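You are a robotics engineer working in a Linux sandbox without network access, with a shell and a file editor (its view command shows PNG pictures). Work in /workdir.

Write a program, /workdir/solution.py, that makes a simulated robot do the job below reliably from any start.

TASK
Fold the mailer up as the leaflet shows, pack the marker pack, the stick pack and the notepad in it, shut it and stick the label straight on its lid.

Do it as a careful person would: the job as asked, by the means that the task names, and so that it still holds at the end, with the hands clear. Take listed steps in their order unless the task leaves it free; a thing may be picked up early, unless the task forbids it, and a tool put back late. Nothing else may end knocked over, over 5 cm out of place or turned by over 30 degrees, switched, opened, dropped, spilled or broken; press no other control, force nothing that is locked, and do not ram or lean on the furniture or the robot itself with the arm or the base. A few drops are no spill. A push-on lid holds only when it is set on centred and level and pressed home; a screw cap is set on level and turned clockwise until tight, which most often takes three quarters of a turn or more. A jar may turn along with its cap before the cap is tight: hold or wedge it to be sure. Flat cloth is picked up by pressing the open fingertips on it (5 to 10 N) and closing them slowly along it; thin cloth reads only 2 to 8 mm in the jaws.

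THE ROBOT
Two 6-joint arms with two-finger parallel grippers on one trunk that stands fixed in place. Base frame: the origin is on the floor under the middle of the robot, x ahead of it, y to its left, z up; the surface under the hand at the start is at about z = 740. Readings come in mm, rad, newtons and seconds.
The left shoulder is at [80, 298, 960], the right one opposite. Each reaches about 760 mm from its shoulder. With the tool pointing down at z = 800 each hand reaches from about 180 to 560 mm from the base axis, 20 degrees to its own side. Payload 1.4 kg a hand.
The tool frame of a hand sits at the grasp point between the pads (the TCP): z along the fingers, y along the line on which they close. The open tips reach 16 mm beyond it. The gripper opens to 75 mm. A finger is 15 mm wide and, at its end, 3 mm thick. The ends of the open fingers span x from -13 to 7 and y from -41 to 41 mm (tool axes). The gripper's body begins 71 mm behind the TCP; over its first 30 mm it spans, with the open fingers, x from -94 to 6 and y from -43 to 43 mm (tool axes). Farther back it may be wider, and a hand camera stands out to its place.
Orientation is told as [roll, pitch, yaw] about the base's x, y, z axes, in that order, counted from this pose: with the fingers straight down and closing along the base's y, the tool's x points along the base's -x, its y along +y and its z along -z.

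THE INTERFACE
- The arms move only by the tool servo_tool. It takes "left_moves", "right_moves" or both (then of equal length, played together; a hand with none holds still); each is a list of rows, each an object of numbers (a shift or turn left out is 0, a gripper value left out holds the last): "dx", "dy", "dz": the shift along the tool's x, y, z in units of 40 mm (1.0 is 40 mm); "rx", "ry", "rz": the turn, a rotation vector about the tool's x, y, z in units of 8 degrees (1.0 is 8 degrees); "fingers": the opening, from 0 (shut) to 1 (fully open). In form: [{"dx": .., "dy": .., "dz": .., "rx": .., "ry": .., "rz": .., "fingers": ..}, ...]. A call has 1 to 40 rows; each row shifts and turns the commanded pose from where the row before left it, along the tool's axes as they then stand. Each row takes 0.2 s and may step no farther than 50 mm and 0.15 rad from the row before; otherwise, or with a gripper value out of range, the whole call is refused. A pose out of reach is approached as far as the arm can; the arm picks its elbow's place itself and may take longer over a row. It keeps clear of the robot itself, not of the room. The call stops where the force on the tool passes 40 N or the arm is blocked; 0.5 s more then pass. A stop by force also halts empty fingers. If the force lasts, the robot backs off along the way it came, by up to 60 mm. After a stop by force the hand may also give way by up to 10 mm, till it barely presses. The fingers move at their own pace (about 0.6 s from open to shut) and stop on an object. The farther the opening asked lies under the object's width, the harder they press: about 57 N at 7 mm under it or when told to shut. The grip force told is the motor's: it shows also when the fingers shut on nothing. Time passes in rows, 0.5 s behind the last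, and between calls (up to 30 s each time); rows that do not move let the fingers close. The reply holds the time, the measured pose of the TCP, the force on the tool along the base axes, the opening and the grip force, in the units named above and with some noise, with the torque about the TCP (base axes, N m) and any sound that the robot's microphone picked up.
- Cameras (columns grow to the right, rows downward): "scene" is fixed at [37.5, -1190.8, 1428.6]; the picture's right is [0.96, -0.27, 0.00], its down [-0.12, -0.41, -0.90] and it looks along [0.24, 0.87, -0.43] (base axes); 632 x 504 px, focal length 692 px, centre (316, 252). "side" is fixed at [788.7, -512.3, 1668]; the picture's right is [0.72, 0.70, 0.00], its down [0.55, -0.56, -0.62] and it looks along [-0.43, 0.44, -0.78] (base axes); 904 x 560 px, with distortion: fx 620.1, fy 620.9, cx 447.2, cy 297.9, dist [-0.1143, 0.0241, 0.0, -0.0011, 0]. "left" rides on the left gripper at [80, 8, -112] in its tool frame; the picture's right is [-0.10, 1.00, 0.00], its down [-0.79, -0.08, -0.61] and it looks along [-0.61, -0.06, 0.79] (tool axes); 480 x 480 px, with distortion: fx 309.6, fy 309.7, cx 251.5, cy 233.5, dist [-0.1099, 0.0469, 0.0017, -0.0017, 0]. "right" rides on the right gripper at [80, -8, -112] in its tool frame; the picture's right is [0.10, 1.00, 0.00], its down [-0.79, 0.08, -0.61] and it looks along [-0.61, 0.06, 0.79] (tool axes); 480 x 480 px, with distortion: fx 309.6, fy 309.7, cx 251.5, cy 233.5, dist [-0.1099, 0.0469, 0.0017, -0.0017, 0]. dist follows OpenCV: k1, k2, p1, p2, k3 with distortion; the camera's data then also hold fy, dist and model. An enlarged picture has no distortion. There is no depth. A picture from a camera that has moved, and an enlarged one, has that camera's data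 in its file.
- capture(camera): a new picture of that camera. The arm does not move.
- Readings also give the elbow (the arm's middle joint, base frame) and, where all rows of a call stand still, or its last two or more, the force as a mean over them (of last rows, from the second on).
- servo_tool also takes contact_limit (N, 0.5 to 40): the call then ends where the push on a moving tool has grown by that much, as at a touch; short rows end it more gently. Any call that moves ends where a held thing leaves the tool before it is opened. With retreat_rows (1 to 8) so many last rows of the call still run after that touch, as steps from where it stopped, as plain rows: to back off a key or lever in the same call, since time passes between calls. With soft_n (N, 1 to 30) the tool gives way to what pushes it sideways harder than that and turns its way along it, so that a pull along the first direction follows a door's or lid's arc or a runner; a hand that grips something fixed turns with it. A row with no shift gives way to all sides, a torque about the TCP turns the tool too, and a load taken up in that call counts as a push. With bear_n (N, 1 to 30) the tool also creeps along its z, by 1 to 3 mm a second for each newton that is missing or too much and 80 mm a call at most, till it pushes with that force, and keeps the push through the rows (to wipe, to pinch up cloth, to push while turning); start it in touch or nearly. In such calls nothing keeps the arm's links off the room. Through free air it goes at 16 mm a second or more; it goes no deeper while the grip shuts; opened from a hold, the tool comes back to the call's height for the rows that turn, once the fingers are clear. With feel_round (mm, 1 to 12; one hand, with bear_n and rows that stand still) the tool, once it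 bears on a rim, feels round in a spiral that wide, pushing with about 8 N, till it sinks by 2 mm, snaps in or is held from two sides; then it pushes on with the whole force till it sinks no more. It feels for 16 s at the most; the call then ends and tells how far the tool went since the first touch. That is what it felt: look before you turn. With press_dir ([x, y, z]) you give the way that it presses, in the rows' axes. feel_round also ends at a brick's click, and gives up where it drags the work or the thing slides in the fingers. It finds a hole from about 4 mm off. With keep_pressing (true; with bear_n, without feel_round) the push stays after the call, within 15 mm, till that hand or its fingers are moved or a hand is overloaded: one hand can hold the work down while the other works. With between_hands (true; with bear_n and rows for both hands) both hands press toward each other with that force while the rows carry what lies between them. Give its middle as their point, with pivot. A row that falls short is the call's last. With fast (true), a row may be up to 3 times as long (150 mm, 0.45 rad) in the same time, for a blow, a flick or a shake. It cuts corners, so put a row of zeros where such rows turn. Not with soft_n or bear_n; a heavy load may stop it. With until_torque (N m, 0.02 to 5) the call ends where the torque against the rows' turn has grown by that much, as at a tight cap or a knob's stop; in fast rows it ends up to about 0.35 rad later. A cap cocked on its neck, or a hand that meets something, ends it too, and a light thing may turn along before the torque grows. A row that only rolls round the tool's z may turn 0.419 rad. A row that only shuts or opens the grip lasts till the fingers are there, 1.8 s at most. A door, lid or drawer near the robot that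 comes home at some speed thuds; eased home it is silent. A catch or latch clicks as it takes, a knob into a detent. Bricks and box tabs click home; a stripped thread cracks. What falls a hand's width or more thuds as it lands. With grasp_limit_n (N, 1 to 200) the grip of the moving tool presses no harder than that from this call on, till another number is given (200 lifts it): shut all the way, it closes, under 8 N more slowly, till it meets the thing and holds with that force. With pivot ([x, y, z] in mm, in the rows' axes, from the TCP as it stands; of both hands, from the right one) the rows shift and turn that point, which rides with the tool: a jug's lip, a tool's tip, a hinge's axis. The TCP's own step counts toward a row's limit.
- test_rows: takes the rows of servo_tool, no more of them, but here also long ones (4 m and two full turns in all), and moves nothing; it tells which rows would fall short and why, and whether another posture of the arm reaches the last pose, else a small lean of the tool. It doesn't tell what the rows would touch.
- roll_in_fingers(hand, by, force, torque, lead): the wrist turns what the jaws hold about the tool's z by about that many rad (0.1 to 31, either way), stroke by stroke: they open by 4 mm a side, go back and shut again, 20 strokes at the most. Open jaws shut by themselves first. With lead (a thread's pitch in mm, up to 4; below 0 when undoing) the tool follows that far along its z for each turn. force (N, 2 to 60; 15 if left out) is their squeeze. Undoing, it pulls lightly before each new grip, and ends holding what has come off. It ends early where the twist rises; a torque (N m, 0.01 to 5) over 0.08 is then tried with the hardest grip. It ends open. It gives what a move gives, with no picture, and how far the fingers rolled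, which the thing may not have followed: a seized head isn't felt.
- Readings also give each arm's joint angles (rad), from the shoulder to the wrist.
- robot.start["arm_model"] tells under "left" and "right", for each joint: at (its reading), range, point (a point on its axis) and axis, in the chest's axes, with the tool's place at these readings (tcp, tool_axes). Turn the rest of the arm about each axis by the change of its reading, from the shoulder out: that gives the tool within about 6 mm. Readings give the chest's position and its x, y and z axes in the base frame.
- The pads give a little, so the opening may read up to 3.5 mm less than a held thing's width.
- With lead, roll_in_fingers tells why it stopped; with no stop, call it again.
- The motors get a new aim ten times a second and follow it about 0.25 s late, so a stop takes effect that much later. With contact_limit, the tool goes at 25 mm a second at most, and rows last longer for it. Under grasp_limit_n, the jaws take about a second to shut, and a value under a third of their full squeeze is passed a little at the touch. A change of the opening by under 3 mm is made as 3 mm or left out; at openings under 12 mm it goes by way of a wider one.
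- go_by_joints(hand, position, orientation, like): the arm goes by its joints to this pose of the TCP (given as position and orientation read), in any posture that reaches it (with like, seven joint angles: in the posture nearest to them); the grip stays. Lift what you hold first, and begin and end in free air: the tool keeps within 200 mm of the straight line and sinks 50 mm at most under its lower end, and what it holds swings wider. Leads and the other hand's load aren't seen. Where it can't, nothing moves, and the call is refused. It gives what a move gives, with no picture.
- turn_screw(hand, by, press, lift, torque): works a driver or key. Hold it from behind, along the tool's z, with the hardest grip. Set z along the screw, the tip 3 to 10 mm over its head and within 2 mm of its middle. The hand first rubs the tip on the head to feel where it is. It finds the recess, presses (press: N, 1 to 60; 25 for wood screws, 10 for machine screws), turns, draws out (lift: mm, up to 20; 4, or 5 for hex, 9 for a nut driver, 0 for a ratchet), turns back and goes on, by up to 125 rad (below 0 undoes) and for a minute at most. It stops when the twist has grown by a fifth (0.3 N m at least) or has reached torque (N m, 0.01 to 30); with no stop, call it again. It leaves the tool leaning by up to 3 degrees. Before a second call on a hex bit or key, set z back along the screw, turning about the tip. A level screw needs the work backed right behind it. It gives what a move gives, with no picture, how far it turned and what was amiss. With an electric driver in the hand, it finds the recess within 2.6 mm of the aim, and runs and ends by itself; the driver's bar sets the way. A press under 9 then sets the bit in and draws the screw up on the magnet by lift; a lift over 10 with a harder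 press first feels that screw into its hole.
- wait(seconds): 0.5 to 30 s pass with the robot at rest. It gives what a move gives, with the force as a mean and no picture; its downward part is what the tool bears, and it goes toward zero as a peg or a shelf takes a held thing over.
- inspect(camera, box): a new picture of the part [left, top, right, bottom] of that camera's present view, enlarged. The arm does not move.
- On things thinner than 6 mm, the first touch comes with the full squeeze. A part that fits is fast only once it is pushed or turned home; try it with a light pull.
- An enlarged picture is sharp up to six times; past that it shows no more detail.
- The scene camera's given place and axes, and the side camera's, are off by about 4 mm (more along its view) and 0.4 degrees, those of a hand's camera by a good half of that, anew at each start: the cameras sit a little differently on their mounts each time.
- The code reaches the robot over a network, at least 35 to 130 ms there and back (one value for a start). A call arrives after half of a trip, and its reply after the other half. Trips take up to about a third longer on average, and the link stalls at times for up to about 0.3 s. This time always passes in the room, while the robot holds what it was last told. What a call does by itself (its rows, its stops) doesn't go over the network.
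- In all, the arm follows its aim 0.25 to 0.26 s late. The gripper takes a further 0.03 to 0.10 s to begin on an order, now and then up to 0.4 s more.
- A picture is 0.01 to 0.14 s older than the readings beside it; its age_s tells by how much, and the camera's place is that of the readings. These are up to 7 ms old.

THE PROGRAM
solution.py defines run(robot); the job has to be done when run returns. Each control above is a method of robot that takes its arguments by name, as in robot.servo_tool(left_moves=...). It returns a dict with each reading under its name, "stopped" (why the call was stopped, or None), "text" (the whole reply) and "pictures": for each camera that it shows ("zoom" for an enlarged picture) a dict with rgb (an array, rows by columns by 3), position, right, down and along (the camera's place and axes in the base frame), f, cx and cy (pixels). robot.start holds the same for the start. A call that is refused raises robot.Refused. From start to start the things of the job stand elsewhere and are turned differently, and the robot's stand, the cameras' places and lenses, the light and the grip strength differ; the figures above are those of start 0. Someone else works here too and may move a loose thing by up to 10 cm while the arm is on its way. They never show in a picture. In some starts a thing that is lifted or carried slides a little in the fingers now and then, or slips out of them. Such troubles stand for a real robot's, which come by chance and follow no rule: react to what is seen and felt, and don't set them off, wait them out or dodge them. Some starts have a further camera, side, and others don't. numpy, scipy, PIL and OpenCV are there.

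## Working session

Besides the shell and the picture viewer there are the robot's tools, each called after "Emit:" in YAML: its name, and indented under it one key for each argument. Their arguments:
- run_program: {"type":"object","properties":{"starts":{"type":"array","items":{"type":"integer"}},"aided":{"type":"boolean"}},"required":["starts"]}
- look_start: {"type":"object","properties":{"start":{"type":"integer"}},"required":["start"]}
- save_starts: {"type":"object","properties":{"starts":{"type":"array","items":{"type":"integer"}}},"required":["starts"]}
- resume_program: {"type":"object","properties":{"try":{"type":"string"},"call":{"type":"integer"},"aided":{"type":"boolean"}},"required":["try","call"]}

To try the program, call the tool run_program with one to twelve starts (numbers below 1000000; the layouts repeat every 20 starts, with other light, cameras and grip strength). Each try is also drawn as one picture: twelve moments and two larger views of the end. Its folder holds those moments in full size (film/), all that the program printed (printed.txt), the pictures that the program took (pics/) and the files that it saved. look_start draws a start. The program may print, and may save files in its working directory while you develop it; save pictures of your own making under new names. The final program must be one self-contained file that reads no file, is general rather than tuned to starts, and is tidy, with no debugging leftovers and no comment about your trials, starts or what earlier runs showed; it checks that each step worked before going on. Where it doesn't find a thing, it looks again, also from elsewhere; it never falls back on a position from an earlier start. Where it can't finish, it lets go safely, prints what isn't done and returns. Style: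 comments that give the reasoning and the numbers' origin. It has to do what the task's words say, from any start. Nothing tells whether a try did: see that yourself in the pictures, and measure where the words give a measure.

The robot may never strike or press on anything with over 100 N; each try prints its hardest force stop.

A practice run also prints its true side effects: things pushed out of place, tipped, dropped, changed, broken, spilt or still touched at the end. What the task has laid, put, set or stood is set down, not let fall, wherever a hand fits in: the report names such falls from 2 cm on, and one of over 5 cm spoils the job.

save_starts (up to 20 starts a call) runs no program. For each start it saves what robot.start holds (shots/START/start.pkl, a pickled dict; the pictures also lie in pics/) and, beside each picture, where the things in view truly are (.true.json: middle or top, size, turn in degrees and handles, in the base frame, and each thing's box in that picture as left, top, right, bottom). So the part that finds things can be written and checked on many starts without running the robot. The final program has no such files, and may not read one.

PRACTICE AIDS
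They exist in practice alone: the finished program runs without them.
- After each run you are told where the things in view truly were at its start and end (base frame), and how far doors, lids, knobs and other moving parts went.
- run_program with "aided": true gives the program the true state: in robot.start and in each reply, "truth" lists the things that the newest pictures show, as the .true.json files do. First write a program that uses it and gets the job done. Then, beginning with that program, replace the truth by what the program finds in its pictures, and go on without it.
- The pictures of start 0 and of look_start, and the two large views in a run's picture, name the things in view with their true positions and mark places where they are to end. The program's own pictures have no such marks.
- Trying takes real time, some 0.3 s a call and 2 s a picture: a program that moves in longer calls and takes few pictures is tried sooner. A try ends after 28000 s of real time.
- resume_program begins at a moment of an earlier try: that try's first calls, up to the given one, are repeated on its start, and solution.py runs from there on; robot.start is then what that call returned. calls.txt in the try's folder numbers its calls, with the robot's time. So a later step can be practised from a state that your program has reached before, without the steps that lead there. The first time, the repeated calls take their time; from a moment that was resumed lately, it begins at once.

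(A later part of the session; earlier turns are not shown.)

Emit:
run_program:
  starts: [142,154,144,150,151,152,156,157,158,159,162,174]
  aided: true

```text
start 142: the program ran to its end; ended at 2107 s after 1211 calls; force stops 0; side effects: none; picture: runs/119_start142/film.png
truly, at the start (base frame, mm): mailer middle [383.0, 50.0, 741.0], turned -91.0 degrees; marker pack middle [549.0, 373.0, 750.0], turned 176.0 degrees; mailer inside top [387.0, 50.0, 743.0], turned -91.0 degrees; stick pack middle [503.0, 534.0, 750.0], turned -147.0 degrees; notepad middle [352.0, 505.0, 749.0], turned 48.0 degrees; label middle [478.0, -359.0, 815.0], turned -59.0 degrees; mailer left inner wall middle [386.0, 257.0, 741.0], turned to 0.0 degrees (shut 90.0, open 0.0); mailer left wall top middle [385.0, 221.0, 741.0], turned to 0.0 degrees (shut 90.0, open 0.0); label feeder middle [513.0, -338.0, 777.0], turned -59.0 degrees; mailer left front ear middle [290.0, 180.0, 741.0], turned to -0.0 degrees (shut 90.0, open 0.0); mailer left outer wall middle [385.0, 186.0, 741.0], turned to 0.0 degrees (shut 90.0, open 0.0); mailer right inner wall middle [380.0, -158.0, 741.0], turned to 0.0 degrees (shut 90.0, open 0.0); mailer left back ear middle [480.0, 177.0, 741.0], turned to 0.0 degrees (shut 90.0, open 0.0); mailer right wall top middle [380.0, -122.0, 741.0], turned to 0.0 degrees (shut 90.0, open 0.0); mailer right front ear middle [286.0, -78.0, 741.0], turned to -0.0 degrees (shut 90.0, open 0.0); mailer right outer wall middle [381.0, -86.0, 741.0], turned to 0.0 degrees (shut 90.0, open 0.0)
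truly, at the end (base frame, mm): mailer middle [472.0, -72.0, 741.0], turned -90.0 degrees; marker pack middle [507.0, -69.0, 753.0], turned 88.0 degrees; mailer inside top [476.0, -72.0, 743.0], turned -90.0 degrees; stick pack middle [452.0, -72.0, 753.0], turned 89.0 degrees; notepad middle [470.0, -67.0, 773.0], turned -89.0 degrees; label middle [478.0, -359.0, 815.0], turned -59.0 degrees; mailer right front ear middle [437.0, -172.0, 773.0], turned to 89.6 degrees (shut 90.0, open 0.0); mailer right wall top middle [472.0, -172.0, 806.0], turned to 92.9 degrees (shut 90.0, open 0.0); label feeder middle [513.0, -338.0, 777.0], turned -59.0 degrees; mailer right lid wing middle [504.0, -162.0, 867.0], turned to 93.8 degrees (shut 90.0, open 0.0); mailer right outer wall middle [472.0, -175.0, 774.0], turned to 89.6 degrees (shut 90.0, open 0.0); mailer right inner wall middle [472.0, -168.0, 774.0], turned to 86.4 degrees (shut 90.0, open 0.0); mailer right back ear middle [507.0, -172.0, 772.0], turned to 89.6 degrees (shut 90.0, open 0.0); mailer tuck flap middle [495.0, -71.0, 944.0], turned to 55.5 degrees (shut 90.0, open 0.0); mailer front wall middle [408.0, -72.0, 774.0], turned to 89.9 degrees (shut 90.0, open 0.0); mailer lid middle [528.0, -71.0, 869.0], turned to 6.0 degrees (shut 90.0, open 0.0)
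truly, parts that move: mailer left inner wall turns from 90 (shut) to 0 (open) degrees: 0 at the start, 0 to 131.7 on the way, 94.5 at the end; mailer left wall top turns from 90 (shut) to 0 (open) degrees: 0 at the start, -0.3 to 89 on the way, 84.9 at the end; mailer left front ear turns from 90 (shut) to 0 (open) degrees: -0 at the start, -46.7 to 157.6 on the way, 89.6 at the end; mailer left outer wall turns from 90 (shut) to 0 (open) degrees: 0 at the start, 0 to 90.5 on the way, 89.6 at the end; mailer right inner wall turns from 90 (shut) to 0 (open) degrees: 0 at the start, 0 to 129.5 on the way, 86.4 at the end; mailer left back ear turns from 90 (shut) to 0 (open) degrees: 0 at the start, 0 to 156.8 on the way, 89.6 at the end; mailer right wall top turns from 90 (shut) to 0 (open) degrees: 0 at the start, 0 to 94 on the way, 92.9 at the end; mailer right front ear turns from 90 (shut) to 0 (open) degrees: -0 at the start, -46.7 to 159 on the way, 89.6 at the end

start 154: the program ran to its end; ended at 1775 s after 960 calls; force stops 0; side effects: none; picture: runs/119_start154/film.png
truly, at the start (base frame, mm): mailer middle [448.0, 75.0, 741.0], turned -79.0 degrees; marker pack middle [699.0, 331.0, 750.0], turned -55.0 degrees; mailer inside top [451.0, 76.0, 743.0], turned -79.0 degrees; stick pack middle [575.0, 340.0, 750.0], turned -163.0 degrees; notepad middle [391.0, 382.0, 749.0], turned -98.0 degrees; label middle [639.0, -242.0, 815.0], turned -122.0 degrees; mailer right front ear middle [379.0, -69.0, 741.0], turned to -0.0 degrees (shut 90.0, open 0.0); mailer left front ear middle [329.0, 183.0, 741.0], turned to -0.0 degrees (shut 90.0, open 0.0); mailer front wall middle [353.0, 57.0, 741.0], turned to 0.0 degrees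 (shut 90.0, open 0.0); mailer left wall top middle [414.0, 244.0, 741.0], turned to 0.0 degrees (shut 90.0, open 0.0); mailer left inner wall middle [408.0, 278.0, 741.0], turned to 0.0 degrees (shut 90.0, open 0.0); mailer left outer wall middle [421.0, 209.0, 741.0], turned to 0.0 degrees (shut 90.0, open 0.0); mailer right outer wall middle [474.0, -58.0, 741.0], turned to 0.0 degrees (shut 90.0, open 0.0); mailer right wall top middle [481.0, -93.0, 741.0], turned to 0.0 degrees (shut 90.0, open 0.0); mailer left back ear middle [516.0, 220.0, 741.0], turned to 0.0 degrees (shut 90.0, open 0.0); mailer right inner wall middle [488.0, -128.0, 741.0], turned to 0.0 degrees (shut 90.0, open 0.0)
truly, at the end (base frame, mm): mailer middle [428.0, 26.0, 741.0], turned -90.0 degrees; marker pack middle [465.0, 27.0, 753.0], turned -89.0 degrees; mailer inside top [432.0, 26.0, 743.0], turned -90.0 degrees; stick pack middle [410.0, 23.0, 753.0], turned 90.0 degrees; notepad middle [427.0, 25.0, 773.0], turned 90.0 degrees; label middle [429.0, 10.0, 806.0], turned -91.0 degrees; mailer left wall top middle [427.0, 126.0, 806.0], turned to 93.3 degrees (shut 90.0, open 0.0); mailer left front ear middle [392.0, 126.0, 773.0], turned to 89.6 degrees (shut 90.0, open 0.0); mailer left outer wall middle [427.0, 130.0, 774.0], turned to 89.6 degrees (shut 90.0, open 0.0); mailer left inner wall middle [427.0, 122.0, 774.0], turned to 86.1 degrees (shut 90.0, open 0.0); mailer left lid wing middle [428.0, 116.0, 780.0], turned to 95.4 degrees (shut 90.0, open 0.0); mailer right wall top middle [429.0, -74.0, 807.0], turned to 88.0 degrees (shut 90.0, open 0.0); mailer left back ear middle [462.0, 126.0, 772.0], turned to 89.6 degrees (shut 90.0, open 0.0); mailer right front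 ear middle [393.0, -74.0, 773.0], turned to 89.6 degrees (shut 90.0, open 0.0); mailer right outer wall middle [429.0, -78.0, 774.0], turned to 89.6 degrees (shut 90.0, open 0.0); mailer right inner wall middle [429.0, -70.0, 775.0], turned to 91.4 degrees (shut 90.0, open 0.0)
truly, parts that move: mailer right front ear turns from 90 (shut) to 0 (open) degrees: -0 at the start, -32 to 156.5 on the way, 89.6 at the end; mailer left front ear turns from 90 (shut) to 0 (open) degrees: -0 at the start, -32 to 157.6 on the way, 89.6 at the end; mailer front wall turns from 90 (shut) to 0 (open) degrees: 0 at the start, -0.1 to 148 on the way, 89.3 at the end; mailer left wall top turns from 90 (shut) to 0 (open) degrees: 0 at the start, 0 to 94 on the way, 93.3 at the end; mailer left inner wall turns from 90 (shut) to 0 (open) degrees: 0 at the start, 0 to 131.4 on the way, 86.1 at the end; mailer left outer wall turns from 90 (shut) to 0 (open) degrees: 0 at the start, 0 to 90.5 on the way, 89.6 at the end; mailer right outer wall turns from 90 (shut) to 0 (open) degrees: 0 at the start, 0 to 90.5 on the way, 89.6 at the end; mailer right wall top turns from 90 (shut) to 0 (open) degrees: 0 at the start, -0.4 to 89.2 on the way, 88 at the end

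start 144: the program ran to its end; ended at 2217 s after 1158 calls; force stops 2, the hardest at 43 N; side effects: none; picture: runs/119_start144/film.png
truly, at the start (base frame, mm): mailer middle [413.0, 218.0, 741.0], turned -141.0 degrees; marker pack middle [323.0, 533.0, 750.0], turned -141.0 degrees; mailer inside top [415.0, 215.0, 743.0], turned -141.0 degrees; stick pack middle [453.0, 467.0, 750.0], turned -58.0 degrees; notepad middle [234.0, 398.0, 749.0], turned -104.0 degrees; label middle [385.0, -205.0, 815.0], turned -102.0 degrees; mailer right inner wall middle [252.0, 87.0, 741.0], turned to 0.0 degrees (shut 90.0, open 0.0); mailer right wall top middle [280.0, 109.0, 741.0], turned to 0.0 degrees (shut 90.0, open 0.0); mailer right outer wall middle [307.0, 132.0, 741.0], turned to 0.0 degrees (shut 90.0, open 0.0); mailer right back ear middle [373.0, 63.0, 741.0], turned to 0.0 degrees (shut 90.0, open 0.0); mailer right front ear middle [253.0, 210.0, 741.0], turned to -0.0 degrees (shut 90.0, open 0.0); mailer right lid wing middle [445.0, -5.0, 741.0], turned to 0.0 degrees (shut 90.0, open 0.0); mailer front wall middle [352.0, 292.0, 741.0], turned to 0.0 degrees (shut 90.0, open 0.0); mailer left front ear middle [452.0, 373.0, 741.0], turned to -0.0 degrees (shut 90.0, open 0.0); mailer back wall middle [474.0, 143.0, 741.0], turned to -0.0 degrees (shut 90.0, open 0.0); mailer lid middle [534.0, 70.0, 741.0], turned to 0.0 degrees (shut 90.0, open 0.0)
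truly, at the end (base frame, mm): mailer middle [429.0, 19.0, 741.0], turned -76.0 degrees; marker pack middle [463.0, 22.0, 753.0], turned 103.0 degrees; mailer inside top [432.0, 20.0, 743.0], turned -76.0 degrees; stick pack middle [411.0, 17.0, 753.0], turned -76.0 degrees; notepad middle [428.0, 25.0, 773.0], turned -75.0 degrees; label middle [426.0, -1.0, 806.0], turned -74.0 degrees; label feeder middle [425.0, -214.0, 777.0], turned -102.0 degrees; mailer left wall top middle [404.0, 116.0, 807.0], turned to 88.0 degrees (shut 90.0, open 0.0); mailer left front ear middle [369.0, 108.0, 773.0], turned to 89.6 degrees (shut 90.0, open 0.0); mailer left outer wall middle [403.0, 120.0, 774.0], turned to 89.6 degrees (shut 90.0, open 0.0); mailer left inner wall middle [405.0, 113.0, 775.0], turned to 91.4 degrees (shut 90.0, open 0.0); mailer left lid wing middle [407.0, 106.0, 780.0], turned to 95.7 degrees (shut 90.0, open 0.0); mailer left back ear middle [437.0, 125.0, 772.0], turned to 89.6 degrees (shut 90.0, open 0.0); mailer right front ear middle [419.0, -86.0, 773.0], turned to 89.6 degrees (shut 90.0, open 0.0); mailer right wall top middle [453.0, -78.0, 806.0], turned to 93.1 degrees (shut 90.0, open 0.0); mailer right outer wall middle [454.0, -81.0, 774.0], turned to 89.6 degrees (shut 90.0, open 0.0)
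truly, parts that move: mailer right inner wall turns from 90 (shut) to 0 (open) degrees: 0 at the start, 0 to 129.3 on the way, 86.3 at the end; mailer right wall top turns from 90 (shut) to 0 (open) degrees: 0 at the start, -0.1 to 94 on the way, 93.1 at the end; mailer right outer wall turns from 90 (shut) to 0 (open) degrees: 0 at the start, 0 to 90.5 on the way, 89.6 at the end; mailer right back ear turns from 90 (shut) to 0 (open) degrees: 0 at the start, 0 to 157.2 on the way, 89.6 at the end; mailer right front ear turns from 90 (shut) to 0 (open) degrees: -0 at the start, -28 to 158.9 on the way, 89.6 at the end; mailer right lid wing turns from 90 (shut) to 0 (open) degrees: 0 at the start, -0.3 to 158.7 on the way, 94.3 at the end; mailer front wall turns from 90 (shut) to 0 (open) degrees: 0 at the start, 0 to 147.1 on the way, 89.3 at the end; mailer left front ear turns from 90 (shut) to 0 (open) degrees: -0 at the start, -28 to 156 on the way, 89.6 at the end

start 150: the program ran to its end; ended at 2109 s after 1140 calls; force stops 0; side effects: none; picture: runs/119_start150/film.png
truly, at the start (base frame, mm): mailer middle [316.0, 62.0, 741.0], turned -89.0 degrees; marker pack middle [381.0, 367.0, 750.0], turned 177.0 degrees; mailer inside top [320.0, 62.0, 743.0], turned -89.0 degrees; stick pack middle [303.0, 461.0, 750.0], turned 122.0 degrees; notepad middle [573.0, 277.0, 749.0], turned -10.0 degrees; label middle [529.0, -198.0, 815.0], turned -88.0 degrees; mailer front wall middle [220.0, 59.0, 741.0], turned to 0.0 degrees (shut 90.0, open 0.0); mailer right front ear middle [224.0, -69.0, 741.0], turned to -0.0 degrees (shut 90.0, open 0.0); mailer right outer wall middle [319.0, -74.0, 741.0], turned to 0.0 degrees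 (shut 90.0, open 0.0); mailer right wall top middle [320.0, -110.0, 741.0], turned to 0.0 degrees (shut 90.0, open 0.0); mailer left inner wall middle [311.0, 269.0, 741.0], turned to 0.0 degrees (shut 90.0, open 0.0); mailer left wall top middle [312.0, 234.0, 741.0], turned to 0.0 degrees (shut 90.0, open 0.0); mailer right inner wall middle [321.0, -145.0, 741.0], turned to 0.0 degrees (shut 90.0, open 0.0); mailer back wall middle [413.0, 64.0, 741.0], turned to -0.0 degrees (shut 90.0, open 0.0); mailer right back ear middle [414.0, -65.0, 741.0], turned to 0.0 degrees (shut 90.0, open 0.0); mailer left outer wall middle [313.0, 198.0, 741.0], turned to 0.0 degrees (shut 90.0, open 0.0)
truly, at the end (base frame, mm): mailer middle [429.0, 19.0, 741.0], turned -76.0 degrees; marker pack middle [461.0, 25.0, 753.0], turned 103.0 degrees; mailer inside top [433.0, 20.0, 743.0], turned -76.0 degrees; stick pack middle [409.0, 18.0, 753.0], turned -75.0 degrees; notepad middle [426.0, 19.0, 773.0], turned -76.0 degrees; label middle [433.0, 0.0, 806.0], turned -76.0 degrees; mailer left wall top middle [404.0, 116.0, 807.0], turned to 88.2 degrees (shut 90.0, open 0.0); mailer left front ear middle [369.0, 107.0, 773.0], turned to 89.6 degrees (shut 90.0, open 0.0); mailer left outer wall middle [403.0, 119.0, 774.0], turned to 89.6 degrees (shut 90.0, open 0.0); mailer left inner wall middle [405.0, 112.0, 775.0], turned to 91.1 degrees (shut 90.0, open 0.0); mailer left lid wing middle [407.0, 106.0, 780.0], turned to 94.4 degrees (shut 90.0, open 0.0); mailer left back ear middle [438.0, 124.0, 772.0], turned to 89.6 degrees (shut 90.0, open 0.0); mailer right front ear middle [419.0, -87.0, 773.0], turned to 89.6 degrees (shut 90.0, open 0.0); mailer right wall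 top middle [454.0, -78.0, 806.0], turned to 93.4 degrees (shut 90.0, open 0.0); mailer right outer wall middle [455.0, -82.0, 774.0], turned to 89.6 degrees (shut 90.0, open 0.0); mailer right inner wall middle [453.0, -75.0, 774.0], turned to 85.9 degrees (shut 90.0, open 0.0)
truly, parts that move: mailer front wall turns from 90 (shut) to 0 (open) degrees: 0 at the start, 0 to 147.1 on the way, 89.4 at the end; mailer right front ear turns from 90 (shut) to 0 (open) degrees: -0 at the start, -28 to 158 on the way, 89.6 at the end; mailer right outer wall turns from 90 (shut) to 0 (open) degrees: 0 at the start, 0 to 90.5 on the way, 89.6 at the end; mailer right wall top turns from 90 (shut) to 0 (open) degrees: 0 at the start, -0.1 to 94 on the way, 93.4 at the end; mailer left inner wall turns from 90 (shut) to 0 (open) degrees: 0 at the start, 0 to 131 on the way, 91.1 at the end; mailer left wall top turns from 90 (shut) to 0 (open) degrees: 0 at the start, 0 to 89.4 on the way, 88.2 at the end; mailer right inner wall turns from 90 (shut) to 0 (open) degrees: 0 at the start, 0 to 128.4 on the way, 85.9 at the end; mailer back wall turns from 90 (shut) to 0 (open) degrees: -0 at the start, -0.2 to 91 on the way, 91 at the end

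start 151: the program ran to its end; ended at 1801 s after 962 calls; force stops 2, the hardest at 45 N; side effects: none; picture: runs/119_start151/film.png
truly, at the start (base frame, mm): mailer middle [345.0, 61.0, 741.0], turned -98.0 degrees; marker pack middle [533.0, 319.0, 750.0], turned -98.0 degrees; mailer inside top [349.0, 60.0, 743.0], turned -98.0 degrees; stick pack middle [509.0, 485.0, 750.0], turned -46.0 degrees; notepad middle [327.0, 407.0, 749.0], turned -45.0 degrees; label middle [284.0, -310.0, 815.0], turned -97.0 degrees; mailer right front ear middle [234.0, -54.0, 741.0], turned to -0.0 degrees (shut 90.0, open 0.0); mailer front wall middle [250.0, 73.0, 741.0], turned to 0.0 degrees (shut 90.0, open 0.0); mailer left front ear middle [268.0, 201.0, 741.0], turned to -0.0 degrees (shut 90.0, open 0.0); mailer right outer wall middle [327.0, -74.0, 741.0], turned to 0.0 degrees (shut 90.0, open 0.0); mailer left inner wall middle [373.0, 266.0, 741.0], turned to 0.0 degrees (shut 90.0, open 0.0); mailer left wall top middle [368.0, 231.0, 741.0], turned to 0.0 degrees (shut 90.0, open 0.0); mailer right wall top middle [323.0, -110.0, 741.0], turned to 0.0 degrees (shut 90.0, open 0.0); mailer left outer wall middle [363.0, 195.0, 741.0], turned to 0.0 degrees (shut 90.0, open 0.0); mailer right inner wall middle [318.0, -145.0, 741.0], turned to 0.0 degrees (shut 90.0, open 0.0); mailer right back ear middle [423.0, -80.0, 741.0], turned to 0.0 degrees (shut 90.0, open 0.0)
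truly, at the end (base frame, mm): mailer middle [407.0, 11.0, 741.0], turned -78.0 degrees; marker pack middle [446.0, 22.0, 753.0], turned -78.0 degrees; mailer inside top [411.0, 12.0, 743.0], turned -78.0 degrees; stick pack middle [391.0, 19.0, 753.0], turned 102.0 degrees; notepad middle [410.0, 21.0, 773.0], turned 102.0 degrees; label middle [413.0, -4.0, 806.0], turned -79.0 degrees; label feeder middle [324.0, -315.0, 777.0], turned -97.0 degrees; mailer left wall top middle [386.0, 109.0, 806.0], turned to 93.1 degrees (shut 90.0, open 0.0); mailer left front ear middle [351.0, 102.0, 773.0], turned to 89.6 degrees (shut 90.0, open 0.0); mailer left outer wall middle [385.0, 113.0, 774.0], turned to 89.6 degrees (shut 90.0, open 0.0); mailer left inner wall middle [386.0, 106.0, 774.0], turned to 86.3 degrees (shut 90.0, open 0.0); mailer left lid wing middle [388.0, 99.0, 780.0], turned to 94.4 degrees (shut 90.0, open 0.0); mailer left back ear middle [419.0, 117.0, 772.0], turned to 89.6 degrees (shut 90.0, open 0.0); mailer right front ear middle [393.0, -94.0, 773.0], turned to 89.6 degrees (shut 90.0, open 0.0); mailer right wall top middle [428.0, -87.0, 806.0], turned to 92.5 degrees (shut 90.0, open 0.0); mailer right outer wall middle [429.0, -90.0, 774.0], turned to 89.6 degrees (shut 90.0, open 0.0)
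truly, parts that move: mailer right front ear turns from 90 (shut) to 0 (open) degrees: -0 at the start, -27.6 to 157.9 on the way, 89.6 at the end; mailer front wall turns from 90 (shut) to 0 (open) degrees: 0 at the start, 0 to 153.4 on the way, 89.2 at the end; mailer left front ear turns from 90 (shut) to 0 (open) degrees: -0 at the start, -53.3 to 154.7 on the way, 89.6 at the end; mailer right outer wall turns from 90 (shut) to 0 (open) degrees: 0 at the start, 0 to 90.5 on the way, 89.6 at the end; mailer left inner wall turns from 90 (shut) to 0 (open) degrees: 0 at the start, 0 to 131.2 on the way, 86.3 at the end; mailer left wall top turns from 90 (shut) to 0 (open) degrees: 0 at the start, 0 to 94 on the way, 93.1 at the end; mailer right wall top turns from 90 (shut) to 0 (open) degrees: 0 at the start, -0.1 to 94 on the way, 92.5 at the end; mailer left outer wall turns from 90 (shut) to 0 (open) degrees: 0 at the start, 0 to 90.5 on the way, 89.6 at the end

start 152: the program ran to its end; ended at 1912 s after 1042 calls; force stops 1, the hardest at 40 N; side effects: none; picture: runs/119_start152/film.png
truly, at the start (base frame, mm): mailer middle [433.0, 134.0, 741.0], turned 136.0 degrees; marker pack middle [466.0, 450.0, 750.0], turned -79.0 degrees; mailer inside top [430.0, 131.0, 743.0], turned 136.0 degrees; stick pack middle [200.0, 309.0, 750.0], turned -99.0 degrees; notepad middle [276.0, 427.0, 749.0], turned -102.0 degrees; label middle [352.0, -286.0, 815.0], turned -63.0 degrees; mailer lid middle [300.0, -3.0, 741.0], turned to 0.0 degrees (shut 90.0, open 0.0); mailer right inner wall middle [284.0, 278.0, 741.0], turned to 0.0 degrees (shut 90.0, open 0.0); mailer right front ear middle [407.0, 292.0, 741.0], turned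 to -0.0 degrees (shut 90.0, open 0.0); mailer right wall top middle [310.0, 254.0, 741.0], turned to 0.0 degrees (shut 90.0, open 0.0); mailer tuck flap middle [236.0, -69.0, 741.0], turned to -0.0 degrees (shut 90.0, open 0.0); mailer right lid wing middle [215.0, 77.0, 741.0], turned to 0.0 degrees (shut 90.0, open 0.0); mailer back wall middle [366.0, 65.0, 741.0], turned to -0.0 degrees (shut 90.0, open 0.0); mailer right outer wall middle [335.0, 229.0, 741.0], turned to 0.0 degrees (shut 90.0, open 0.0); mailer left lid wing middle [382.0, -85.0, 741.0], turned to 0.0 degrees (shut 90.0, open 0.0); mailer right back ear middle [274.0, 155.0, 741.0], turned to 0.0 degrees (shut 90.0, open 0.0)
truly, at the end (base frame, mm): mailer middle [432.0, 17.0, 741.0], turned -76.0 degrees; marker pack middle [466.0, 20.0, 753.0], turned -75.0 degrees; mailer inside top [436.0, 18.0, 743.0], turned -76.0 degrees; stick pack middle [412.0, 21.0, 753.0], turned 101.0 degrees; notepad middle [435.0, 25.0, 773.0], turned 103.0 degrees; label middle [437.0, -1.0, 806.0], turned -75.0 degrees; label feeder middle [388.0, -268.0, 777.0], turned -63.0 degrees; mailer left wall top middle [407.0, 114.0, 806.0], turned to 93.2 degrees (shut 90.0, open 0.0); mailer left front ear middle [373.0, 105.0, 773.0], turned to 89.6 degrees (shut 90.0, open 0.0); mailer left outer wall middle [407.0, 117.0, 774.0], turned to 89.6 degrees (shut 90.0, open 0.0); mailer left inner wall middle [408.0, 110.0, 774.0], turned to 86.2 degrees (shut 90.0, open 0.0); mailer left lid wing middle [410.0, 104.0, 780.0], turned to 94.0 degrees (shut 90.0, open 0.0); mailer left back ear middle [441.0, 122.0, 772.0], turned to 89.6 degrees (shut 90.0, open 0.0); mailer right front ear middle [422.0, -89.0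, 773.0], turned to 89.6 degrees (shut 90.0, open 0.0); mailer right wall top middle [456.0, -81.0, 806.0], turned to 92.4 degrees (shut 90.0, open 0.0); mailer right outer wall middle [457.0, -84.0, 774.0], turned to 89.6 degrees (shut 90.0, open 0.0)
truly, parts that move: mailer lid turns from 90 (shut) to 0 (open) degrees: 0 at the start, -22.9 to 91.4 on the way, 91 at the end; mailer right inner wall turns from 90 (shut) to 0 (open) degrees: 0 at the start, 0 to 130.5 on the way, 86.9 at the end; mailer right front ear turns from 90 (shut) to 0 (open) degrees: -0 at the start, -34.3 to 158 on the way, 89.6 at the end; mailer right wall top turns from 90 (shut) to 0 (open) degrees: 0 at the start, -0.1 to 93.8 on the way, 92.4 at the end; mailer tuck flap turns from 90 (shut) to 0 (open) degrees: -0 at the start, -0 to 116.7 on the way, 88.6 at the end; mailer right lid wing turns from 90 (shut) to 0 (open) degrees: 0 at the start, -0.4 to 158.6 on the way, 93.3 at the end; mailer back wall turns from 90 (shut) to 0 (open) degrees: -0 at the start, -0.1 to 91.2 on the way, 91.1 at the end; mailer right outer wall turns from 90 (shut) to 0 (open) degrees: 0 at the start, 0 to 90.5 on the way, 89.6 at the end

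start 156: the program ran to its end; ended at 1768 s after 982 calls; force stops 0; side effects: none; picture: runs/119_start156/film.png
truly, at the start (base frame, mm): mailer middle [456.0, 111.0, 741.0], turned -111.0 degrees; marker pack middle [626.0, 427.0, 750.0], turned 85.0 degrees; mailer inside top [460.0, 109.0, 743.0], turned -111.0 degrees; stick pack middle [388.0, 360.0, 750.0], turned 128.0 degrees; notepad middle [677.0, 264.0, 749.0], turned 146.0 degrees; label middle [419.0, -369.0, 815.0], turned -82.0 degrees; mailer left front ear middle [413.0, 265.0, 741.0], turned to -0.0 degrees (shut 90.0, open 0.0); mailer front wall middle [366.0, 145.0, 741.0], turned to 0.0 degrees (shut 90.0, open 0.0); mailer right front ear middle [322.0, 24.0, 741.0], turned to -0.0 degrees (shut 90.0, open 0.0); mailer right inner wall middle [383.0, -83.0, 741.0], turned to 0.0 degrees (shut 90.0, open 0.0); mailer right wall top middle [395.0, -50.0, 741.0], turned to 0.0 degrees (shut 90.0, open 0.0); mailer right outer wall middle [408.0, -16.0, 741.0], turned to 0.0 degrees (shut 90.0, open 0.0); mailer left outer wall middle [505.0, 238.0, 741.0], turned to 0.0 degrees (shut 90.0, open 0.0); mailer left wall top middle [518.0, 271.0, 741.0], turned to 0.0 degrees (shut 90.0, open 0.0); mailer left inner wall middle [530.0, 304.0, 741.0], turned to 0.0 degrees (shut 90.0, open 0.0); mailer right back ear middle [500.0, -43.0, 741.0], turned to 0.0 degrees (shut 90.0, open 0.0)
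truly, at the end (base frame, mm): mailer middle [432.0, 14.0, 741.0], turned -77.0 degrees; marker pack middle [464.0, 27.0, 753.0], turned -78.0 degrees; mailer inside top [435.0, 15.0, 743.0], turned -77.0 degrees; stick pack middle [415.0, 7.0, 753.0], turned -77.0 degrees; notepad middle [433.0, 13.0, 773.0], turned 103.0 degrees; label middle [435.0, -5.0, 806.0], turned -77.0 degrees; label feeder middle [459.0, -363.0, 777.0], turned -82.0 degrees; mailer left wall top middle [409.0, 112.0, 806.0], turned to 93.3 degrees (shut 90.0, open 0.0); mailer left front ear middle [374.0, 104.0, 773.0], turned to 89.6 degrees (shut 90.0, open 0.0); mailer left outer wall middle [408.0, 115.0, 774.0], turned to 89.6 degrees (shut 90.0, open 0.0); mailer left inner wall middle [410.0, 108.0, 774.0], turned to 86.0 degrees (shut 90.0, open 0.0); mailer left lid wing middle [411.0, 102.0, 780.0], turned to 94.5 degrees (shut 90.0, open 0.0); mailer left back ear middle [443.0, 120.0, 772.0], turned to 89.6 degrees (shut 90.0, open 0.0); mailer right front ear middle [419.0, -91.0, 773.0], turned to 89.6 degrees (shut 90.0, open 0.0); mailer right wall top middle [454.0, -83.0, 807.0], turned to 87.5 degrees (shut 90.0, open 0.0); mailer right outer wall middle [455.0, -87.0, 774.0], turned to 89.6 degrees (shut 90.0, open 0.0)
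truly, parts that move: mailer left front ear turns from 90 (shut) to 0 (open) degrees: -0 at the start, -36.4 to 157.8 on the way, 89.6 at the end; mailer front wall turns from 90 (shut) to 0 (open) degrees: 0 at the start, -0.9 to 149 on the way, 89.3 at the end; mailer right front ear turns from 90 (shut) to 0 (open) degrees: -0 at the start, -36.4 to 158.3 on the way, 89.6 at the end; mailer right inner wall turns from 90 (shut) to 0 (open) degrees: 0 at the start, 0 to 131.1 on the way, 91.9 at the end; mailer right wall top turns from 90 (shut) to 0 (open) degrees: 0 at the start, -0.4 to 88.8 on the way, 87.5 at the end; mailer right outer wall turns from 90 (shut) to 0 (open) degrees: 0 at the start, 0 to 90.5 on the way, 89.6 at the end; mailer left outer wall turns from 90 (shut) to 0 (open) degrees: 0 at the start, 0 to 90.5 on the way, 89.6 at the end; mailer left wall top turns from 90 (shut) to 0 (open) degrees: 0 at the start, -0.4 to 93.9 on the way, 93.3 at the end

start 157: the program ran to its end; ended at 1890 s after 1028 calls; force stops 0; side effects: none; picture: runs/119_start157/film.png
truly, at the start (base frame, mm): mailer middle [371.0, 85.0, 741.0], turned -163.0 degrees; marker pack middle [402.0, 383.0, 750.0], turned 83.0 degrees; mailer inside top [372.0, 81.0, 743.0], turned -163.0 degrees; stick pack middle [519.0, 501.0, 750.0], turned -72.0 degrees; notepad middle [234.0, 285.0, 749.0], turned 57.0 degrees; label middle [289.0, -285.0, 815.0], turned -99.0 degrees; label feeder middle [329.0, -292.0, 777.0], turned -99.0 degrees; mailer tuck flap middle [454.0, -185.0, 741.0], turned to -0.0 degrees (shut 90.0, open 0.0); mailer right lid wing middle [316.0, -133.0, 741.0], turned to 0.0 degrees (shut 90.0, open 0.0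); mailer front wall middle [343.0, 177.0, 741.0], turned to 0.0 degrees (shut 90.0, open 0.0); mailer right front ear middle [220.0, 139.0, 741.0], turned to -0.0 degrees (shut 90.0, open 0.0); mailer left front ear middle [466.0, 214.0, 741.0], turned to -0.0 degrees (shut 90.0, open 0.0); mailer lid middle [427.0, -98.0, 741.0], turned to 0.0 degrees (shut 90.0, open 0.0); mailer right back ear middle [276.0, -44.0, 741.0], turned to 0.0 degrees (shut 90.0, open 0.0); mailer right outer wall middle [241.0, 45.0, 741.0], turned to -0.0 degrees (shut 90.0, open 0.0); mailer right wall top middle [207.0, 35.0, 741.0], turned to -0.0 degrees (shut 90.0, open 0.0)
truly, at the end (base frame, mm): mailer middle [424.0, 17.0, 741.0], turned -76.0 degrees; marker pack middle [457.0, 25.0, 753.0], turned -76.0 degrees; mailer inside top [428.0, 18.0, 743.0], turned -76.0 degrees; stick pack middle [407.0, 8.0, 753.0], turned 105.0 degrees; notepad middle [429.0, 15.0, 773.0], turned -75.0 degrees; label middle [429.0, -2.0, 806.0], turned -77.0 degrees; label feeder middle [329.0, -292.0, 777.0], turned -99.0 degrees; mailer left wall top middle [399.0, 114.0, 807.0], turned to 87.8 degrees (shut 90.0, open 0.0); mailer left front ear middle [364.0, 105.0, 773.0], turned to 89.6 degrees (shut 90.0, open 0.0); mailer left outer wall middle [398.0, 117.0, 774.0], turned to 89.6 degrees (shut 90.0, open 0.0); mailer left inner wall middle [400.0, 110.0, 775.0], turned to 91.6 degrees (shut 90.0, open 0.0); mailer left lid wing middle [402.0, 104.0, 780.0], turned to 95.4 degrees (shut 90.0, open 0.0); mailer left back ear middle [432.0, 123.0, 772.0], turned to 89.6 degrees (shut 90.0, open 0.0); mailer right wall top middle [449.0, -80.0, 807.0], turned to 87.4 degrees (shut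 90.0, open 0.0); mailer right outer wall middle [450.0, -83.0, 774.0], turned to 89.6 degrees (shut 90.0, open 0.0); mailer right inner wall middle [448.0, -76.0, 775.0], turned to 92.0 degrees (shut 90.0, open 0.0)
truly, parts that move: mailer tuck flap turns from 90 (shut) to 0 (open) degrees: -0 at the start, -0 to 120.5 on the way, 88.5 at the end; mailer right lid wing turns from 90 (shut) to 0 (open) degrees: 0 at the start, -0.4 to 159.8 on the way, 94.7 at the end; mailer front wall turns from 90 (shut) to 0 (open) degrees: 0 at the start, 0 to 148 on the way, 89.3 at the end; mailer right front ear turns from 90 (shut) to 0 (open) degrees: -0 at the start, -32 to 156.7 on the way, 89.6 at the end; mailer left front ear turns from 90 (shut) to 0 (open) degrees: -0 at the start, -32 to 157.6 on the way, 89.6 at the end; mailer lid turns from 90 (shut) to 0 (open) degrees: 0 at the start, -24.8 to 91.5 on the way, 91.1 at the end; mailer right back ear turns from 90 (shut) to 0 (open) degrees: 0 at the start, 0 to 160 on the way, 89.6 at the end; mailer right outer wall turns from 90 (shut) to 0 (open) degrees: -0 at the start, -0 to 90.5 on the way, 89.6 at the end

start 158: the program ran to its end; ended at 1774 s after 986 calls; force stops 0; side effects: none; picture: runs/119_start158/film.png
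truly, at the start (base frame, mm): mailer middle [407.0, -6.0, 741.0], turned -97.0 degrees; marker pack middle [486.0, 372.0, 750.0], turned 124.0 degrees; mailer inside top [411.0, -7.0, 743.0], turned -97.0 degrees; stick pack middle [638.0, 286.0, 750.0], turned -115.0 degrees; notepad middle [339.0, 298.0, 749.0], turned -50.0 degrees; label middle [462.0, -426.0, 815.0], turned -115.0 degrees; mailer front wall middle [312.0, 5.0, 741.0], turned to 0.0 degrees (shut 90.0, open 0.0); mailer right front ear middle [298.0, -123.0, 741.0], turned to -0.0 degrees (shut 90.0, open 0.0); mailer right outer wall middle [392.0, -141.0, 741.0], turned to 0.0 degrees (shut 90.0, open 0.0); mailer right wall top middle [388.0, -177.0, 741.0], turned to 0.0 degrees (shut 90.0, open 0.0); mailer left front ear middle [327.0, 132.0, 741.0], turned to -0.0 degrees (shut 90.0, open 0.0); mailer right inner wall middle [384.0, -212.0, 741.0], turned to 0.0 degrees (shut 90.0, open 0.0); mailer left outer wall middle [423.0, 129.0, 741.0], turned to 0.0 degrees (shut 90.0, open 0.0); mailer back wall middle [504.0, -17.0, 741.0], turned to -0.0 degrees (shut 90.0, open 0.0); mailer right back ear middle [487.0, -145.0, 741.0], turned to 0.0 degrees (shut 90.0, open 0.0); mailer left wall top middle [427.0, 164.0, 741.0], turned to 0.0 degrees (shut 90.0, open 0.0)
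truly, at the end (base frame, mm): mailer middle [430.0, 17.0, 741.0], turned -74.0 degrees; marker pack middle [471.0, 23.0, 753.0], turned 106.0 degrees; mailer inside top [433.0, 19.0, 743.0], turned -74.0 degrees; stick pack middle [415.0, 17.0, 753.0], turned 106.0 degrees; notepad middle [430.0, 17.0, 773.0], turned 106.0 degrees; label middle [437.0, -3.0, 806.0], turned -72.0 degrees; mailer left wall top middle [401.0, 114.0, 806.0], turned to 92.3 degrees (shut 90.0, open 0.0); label feeder middle [499.0, -443.0, 777.0], turned -115.0 degrees; mailer left front ear middle [367.0, 103.0, 773.0], turned to 89.6 degrees (shut 90.0, open 0.0); mailer left outer wall middle [400.0, 117.0, 774.0], turned to 89.6 degrees (shut 90.0, open 0.0); mailer left inner wall middle [402.0, 110.0, 774.0], turned to 87.0 degrees (shut 90.0, open 0.0); mailer left lid wing middle [404.0, 104.0, 780.0], turned to 95.3 degrees (shut 90.0, open 0.0); mailer left back ear middle [435.0, 123.0, 772.0], turned to 89.6 degrees (shut 90.0, open 0.0); mailer right front ear middle [424.0, -89.0, 773.0], turned to 89.6 degrees (shut 90.0, open 0.0); mailer right wall top middle [458.0, -79.0, 807.0], turned to 87.4 degrees (shut 90.0, open 0.0); mailer right outer wall middle [459.0, -82.0, 774.0], turned to 89.6 degrees (shut 90.0, open 0.0)
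truly, parts that move: mailer front wall turns from 90 (shut) to 0 (open) degrees: 0 at the start, 0 to 152 on the way, 89.2 at the end; mailer right front ear turns from 90 (shut) to 0 (open) degrees: -0 at the start, -48.2 to 156.3 on the way, 89.6 at the end; mailer right outer wall turns from 90 (shut) to 0 (open) degrees: 0 at the start, 0 to 90.5 on the way, 89.6 at the end; mailer right wall top turns from 90 (shut) to 0 (open) degrees: 0 at the start, -0.1 to 88.7 on the way, 87.4 at the end; mailer left front ear turns from 90 (shut) to 0 (open) degrees: -0 at the start, -48.2 to 157.3 on the way, 89.6 at the end; mailer right inner wall turns from 90 (shut) to 0 (open) degrees: 0 at the start, 0 to 128.5 on the way, 91.9 at the end; mailer left outer wall turns from 90 (shut) to 0 (open) degrees: 0 at the start, 0 to 90.5 on the way, 89.6 at the end; mailer back wall turns from 90 (shut) to 0 (open) degrees: -0 at the start, -0 to 91.2 on the way, 91.1 at the end

start 159: the program ran to its end; ended at 1761 s after 926 calls; force stops 0; side effects: none; picture: runs/119_start159/film.png
truly, at the start (base frame, mm): mailer middle [441.0, 41.0, 741.0], turned -94.0 degrees; marker pack middle [404.0, 420.0, 750.0], turned 45.0 degrees; mailer inside top [445.0, 41.0, 743.0], turned -94.0 degrees; stick pack middle [544.0, 448.0, 750.0], turned 0.0 degrees; notepad middle [583.0, 337.0, 749.0], turned 23.0 degrees; label middle [503.0, -336.0, 815.0], turned -74.0 degrees; label feeder middle [542.0, -325.0, 777.0], turned -74.0 degrees; mailer right inner wall middle [427.0, -166.0, 741.0], turned to 0.0 degrees (shut 90.0, open 0.0); mailer right wall top middle [429.0, -131.0, 741.0], turned to 0.0 degrees (shut 90.0, open 0.0); mailer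 right front ear middle [337.0, -81.0, 741.0], turned to -0.0 degrees (shut 90.0, open 0.0); mailer right outer wall middle [432.0, -95.0, 741.0], turned to 0.0 degrees (shut 90.0, open 0.0); mailer left inner wall middle [456.0, 248.0, 741.0], turned to 0.0 degrees (shut 90.0, open 0.0); mailer left front ear middle [355.0, 176.0, 741.0], turned to -0.0 degrees (shut 90.0, open 0.0); mailer right back ear middle [527.0, -94.0, 741.0], turned to 0.0 degrees (shut 90.0, open 0.0)
truly, at the end (base frame, mm): mailer middle [439.0, 18.0, 741.0], turned -75.0 degrees; marker pack middle [474.0, 28.0, 753.0], turned -77.0 degrees; stick pack middle [423.0, 5.0, 753.0], turned -77.0 degrees; notepad middle [439.0, 17.0, 773.0], turned -76.0 degrees; label middle [444.0, -2.0, 806.0], turned -75.0 degrees; mailer left wall top middle [414.0, 115.0, 807.0], turned to 87.5 degrees (shut 90.0, open 0.0); mailer left front ear middle [379.0, 106.0, 773.0], turned to 89.6 degrees (shut 90.0, open 0.0); mailer left outer wall middle [413.0, 118.0, 774.0], turned to 89.6 degrees (shut 90.0, open 0.0); label feeder middle [542.0, -325.0, 777.0], turned -74.0 degrees; mailer left inner wall middle [415.0, 111.0, 775.0], turned to 91.8 degrees (shut 90.0, open 0.0); mailer left lid wing middle [416.0, 105.0, 780.0], turned to 94.2 degrees (shut 90.0, open 0.0); mailer left back ear middle [447.0, 124.0, 772.0], turned to 89.6 degrees (shut 90.0, open 0.0); mailer right front ear middle [430.0, -88.0, 773.0], turned to 89.6 degrees (shut 90.0, open 0.0); mailer right wall top middle [464.0, -79.0, 806.0], turned to 92.3 degrees (shut 90.0, open 0.0); mailer right outer wall middle [465.0, -82.0, 774.0], turned to 89.6 degrees (shut 90.0, open 0.0); mailer right inner wall middle [463.0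, -75.0, 774.0], turned to 87.0 degrees (shut 90.0, open 0.0)
truly, parts that move: mailer right inner wall turns from 90 (shut) to 0 (open) degrees: 0 at the start, 0 to 125 on the way, 87 at the end; mailer right wall top turns from 90 (shut) to 0 (open) degrees: 0 at the start, 0 to 93.4 on the way, 92.3 at the end; mailer right front ear turns from 90 (shut) to 0 (open) degrees: -0 at the start, -49.2 to 156.4 on the way, 89.6 at the end; mailer right outer wall turns from 90 (shut) to 0 (open) degrees: 0 at the start, 0 to 90.5 on the way, 89.6 at the end; mailer left inner wall turns from 90 (shut) to 0 (open) degrees: 0 at the start, 0 to 125.1 on the way, 91.8 at the end; mailer left front ear turns from 90 (shut) to 0 (open) degrees: -0 at the start, -49.2 to 155.8 on the way, 89.6 at the end; mailer right back ear turns from 90 (shut) to 0 (open) degrees: 0 at the start, 0 to 160.1 on the way, 89.6 at the end; mailer front wall turns from 90 (shut) to 0 (open) degrees: 0 at the start, 0 to 152.3 on the way, 89.3 at the end

start 162: the program ran to its end; ended at 1695 s after 907 calls; force stops 0; side effects: none; picture: runs/119_start162/film.png
truly, at the start (base frame, mm): mailer middle [383.0, 50.0, 741.0], turned -91.0 degrees; marker pack middle [549.0, 373.0, 750.0], turned 176.0 degrees; mailer inside top [387.0, 50.0, 743.0], turned -91.0 degrees; stick pack middle [503.0, 534.0, 750.0], turned -147.0 degrees; notepad middle [352.0, 505.0, 749.0], turned 48.0 degrees; label middle [478.0, -359.0, 815.0], turned -59.0 degrees; mailer left front ear middle [290.0, 180.0, 741.0], turned to -0.0 degrees (shut 90.0, open 0.0); mailer left inner wall middle [386.0, 257.0, 741.0], turned to 0.0 degrees (shut 90.0, open 0.0); mailer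 left wall top middle [385.0, 221.0, 741.0], turned to 0.0 degrees (shut 90.0, open 0.0); mailer left outer wall middle [385.0, 186.0, 741.0], turned to 0.0 degrees (shut 90.0, open 0.0); label feeder middle [513.0, -338.0, 777.0], turned -59.0 degrees; mailer left back ear middle [480.0, 177.0, 741.0], turned to 0.0 degrees (shut 90.0, open 0.0); mailer front wall middle [287.0, 51.0, 741.0], turned to 0.0 degrees (shut 90.0, open 0.0); mailer right inner wall middle [380.0, -158.0, 741.0], turned to 0.0 degrees (shut 90.0, open 0.0); mailer right wall top middle [380.0, -122.0, 741.0], turned to 0.0 degrees (shut 90.0, open 0.0); mailer back wall middle [479.0, 48.0, 741.0], turned to -0.0 degrees (shut 90.0, open 0.0)
truly, at the end (base frame, mm): mailer middle [431.0, 21.0, 741.0], turned -75.0 degrees; marker pack middle [465.0, 20.0, 753.0], turned 103.0 degrees; mailer inside top [435.0, 22.0, 743.0], turned -75.0 degrees; stick pack middle [413.0, 13.0, 753.0], turned 103.0 degrees; notepad middle [431.0, 20.0, 773.0], turned -76.0 degrees; label middle [438.0, -1.0, 806.0], turned -74.0 degrees; label feeder middle [513.0, -338.0, 777.0], turned -59.0 degrees; mailer left wall top middle [405.0, 117.0, 806.0], turned to 93.3 degrees (shut 90.0, open 0.0); mailer left front ear middle [371.0, 108.0, 773.0], turned to 89.6 degrees (shut 90.0, open 0.0); mailer left outer wall middle [404.0, 121.0, 774.0], turned to 89.6 degrees (shut 90.0, open 0.0); mailer left inner wall middle [406.0, 114.0, 774.0], turned to 86.1 degrees (shut 90.0, open 0.0); mailer left lid wing middle [408.0, 108.0, 780.0], turned to 94.8 degrees (shut 90.0, open 0.0); mailer left back ear middle [439.0, 126.0, 772.0], turned to 89.6 degrees (shut 90.0, open 0.0); mailer right front ear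 middle [423.0, -85.0, 773.0], turned to 89.6 degrees (shut 90.0, open 0.0); mailer right wall top middle [457.0, -76.0, 807.0], turned to 87.4 degrees (shut 90.0, open 0.0); mailer right outer wall middle [458.0, -79.0, 774.0], turned to 89.6 degrees (shut 90.0, open 0.0)
truly, parts that move: mailer left front ear turns from 90 (shut) to 0 (open) degrees: -0 at the start, -45.1 to 158.6 on the way, 89.6 at the end; mailer left inner wall turns from 90 (shut) to 0 (open) degrees: 0 at the start, 0 to 129.6 on the way, 86.1 at the end; mailer left wall top turns from 90 (shut) to 0 (open) degrees: 0 at the start, 0 to 94 on the way, 93.3 at the end; mailer left outer wall turns from 90 (shut) to 0 (open) degrees: 0 at the start, 0 to 90.5 on the way, 89.6 at the end; mailer left back ear turns from 90 (shut) to 0 (open) degrees: 0 at the start, 0 to 157.4 on the way, 89.6 at the end; mailer front wall turns from 90 (shut) to 0 (open) degrees: 0 at the start, 0 to 151.1 on the way, 89.4 at the end; mailer right inner wall turns from 90 (shut) to 0 (open) degrees: 0 at the start, 0 to 127 on the way, 91.9 at the end; mailer right wall top turns from 90 (shut) to 0 (open) degrees: 0 at the start, 0 to 88.8 on the way, 87.4 at the end

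start 174: the program ran to its end; ended at 1634 s after 884 calls; force stops 0; side effects: none; picture: runs/119_start174/film.png
truly, at the start (base frame, mm): mailer middle [448.0, 75.0, 741.0], turned -79.0 degrees; marker pack middle [699.0, 331.0, 750.0], turned -55.0 degrees; mailer inside top [451.0, 76.0, 743.0], turned -79.0 degrees; stick pack middle [575.0, 340.0, 750.0], turned -163.0 degrees; notepad middle [391.0, 382.0, 749.0], turned -98.0 degrees; label middle [639.0, -242.0, 815.0], turned -122.0 degrees; mailer front wall middle [353.0, 57.0, 741.0], turned to 0.0 degrees (shut 90.0, open 0.0); mailer right front ear middle [379.0, -69.0, 741.0], turned to -0.0 degrees (shut 90.0, open 0.0); mailer left front ear middle [329.0, 183.0, 741.0], turned to -0.0 degrees (shut 90.0, open 0.0); mailer left inner wall middle [408.0, 278.0, 741.0], turned to 0.0 degrees (shut 90.0, open 0.0); mailer left wall top middle [414.0, 244.0, 741.0], turned to 0.0 degrees (shut 90.0, open 0.0); mailer right outer wall middle [474.0, -58.0, 741.0], turned to 0.0 degrees (shut 90.0, open 0.0); mailer left outer wall middle [421.0, 209.0, 741.0], turned to 0.0 degrees (shut 90.0, open 0.0); mailer right wall top middle [481.0, -93.0, 741.0], turned to 0.0 degrees (shut 90.0, open 0.0); mailer right inner wall middle [488.0, -128.0, 741.0], turned to 0.0 degrees (shut 90.0, open 0.0); mailer left back ear middle [516.0, 220.0, 741.0], turned to 0.0 degrees (shut 90.0, open 0.0)
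truly, at the end (base frame, mm): mailer middle [422.0, 32.0, 741.0], turned -85.0 degrees; marker pack middle [456.0, 35.0, 753.0], turned -86.0 degrees; mailer inside top [426.0, 32.0, 743.0], turned -85.0 degrees; stick pack middle [405.0, 17.0, 753.0], turned 95.0 degrees; notepad middle [421.0, 34.0, 773.0], turned 95.0 degrees; label middle [426.0, 16.0, 806.0], turned -86.0 degrees; mailer left wall top middle [413.0, 132.0, 806.0], turned to 93.3 degrees (shut 90.0, open 0.0); mailer left front ear middle [377.0, 129.0, 773.0], turned to 89.6 degrees (shut 90.0, open 0.0); mailer left outer wall middle [412.0, 135.0, 774.0], turned to 89.6 degrees (shut 90.0, open 0.0); mailer left inner wall middle [413.0, 128.0, 774.0], turned to 86.1 degrees (shut 90.0, open 0.0); mailer left lid wing middle [414.0, 122.0, 780.0], turned to 95.0 degrees (shut 90.0, open 0.0); mailer left back ear middle [447.0, 135.0, 772.0], turned to 89.6 degrees (shut 90.0, open 0.0); mailer right front ear middle [395.0, -71.0, 773.0], turned to 89.6 degrees (shut 90.0, open 0.0); mailer right wall top middle [431.0, -68.0, 806.0], turned to 93.0 degrees (shut 90.0, open 0.0); mailer right outer wall middle [431.0, -71.0, 774.0], turned to 89.6 degrees (shut 90.0, open 0.0); mailer right inner wall middle [430.0, -64.0, 774.0], turned to 86.3 degrees (shut 90.0, open 0.0)
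truly, parts that move: mailer front wall turns from 90 (shut) to 0 (open) degrees: 0 at the start, -0.1 to 148.2 on the way, 89.3 at the end; mailer right front ear turns from 90 (shut) to 0 (open) degrees: -0 at the start, -33 to 156.1 on the way, 89.6 at the end; mailer left front ear turns from 90 (shut) to 0 (open) degrees: -0 at the start, -33 to 157.9 on the way, 89.6 at the end; mailer left inner wall turns from 90 (shut) to 0 (open) degrees: 0 at the start, 0 to 130.7 on the way, 86.1 at the end; mailer left wall top turns from 90 (shut) to 0 (open) degrees: 0 at the start, -0.1 to 94 on the way, 93.3 at the end; mailer right outer wall turns from 90 (shut) to 0 (open) degrees: 0 at the start, 0 to 90.5 on the way, 89.6 at the end; mailer left outer wall turns from 90 (shut) to 0 (open) degrees: 0 at the start, 0 to 90.5 on the way, 89.6 at the end; mailer right wall top turns from 90 (shut) to 0 (open) degrees: 0 at the start, -0.5 to 94 on the way, 93 at the end
```

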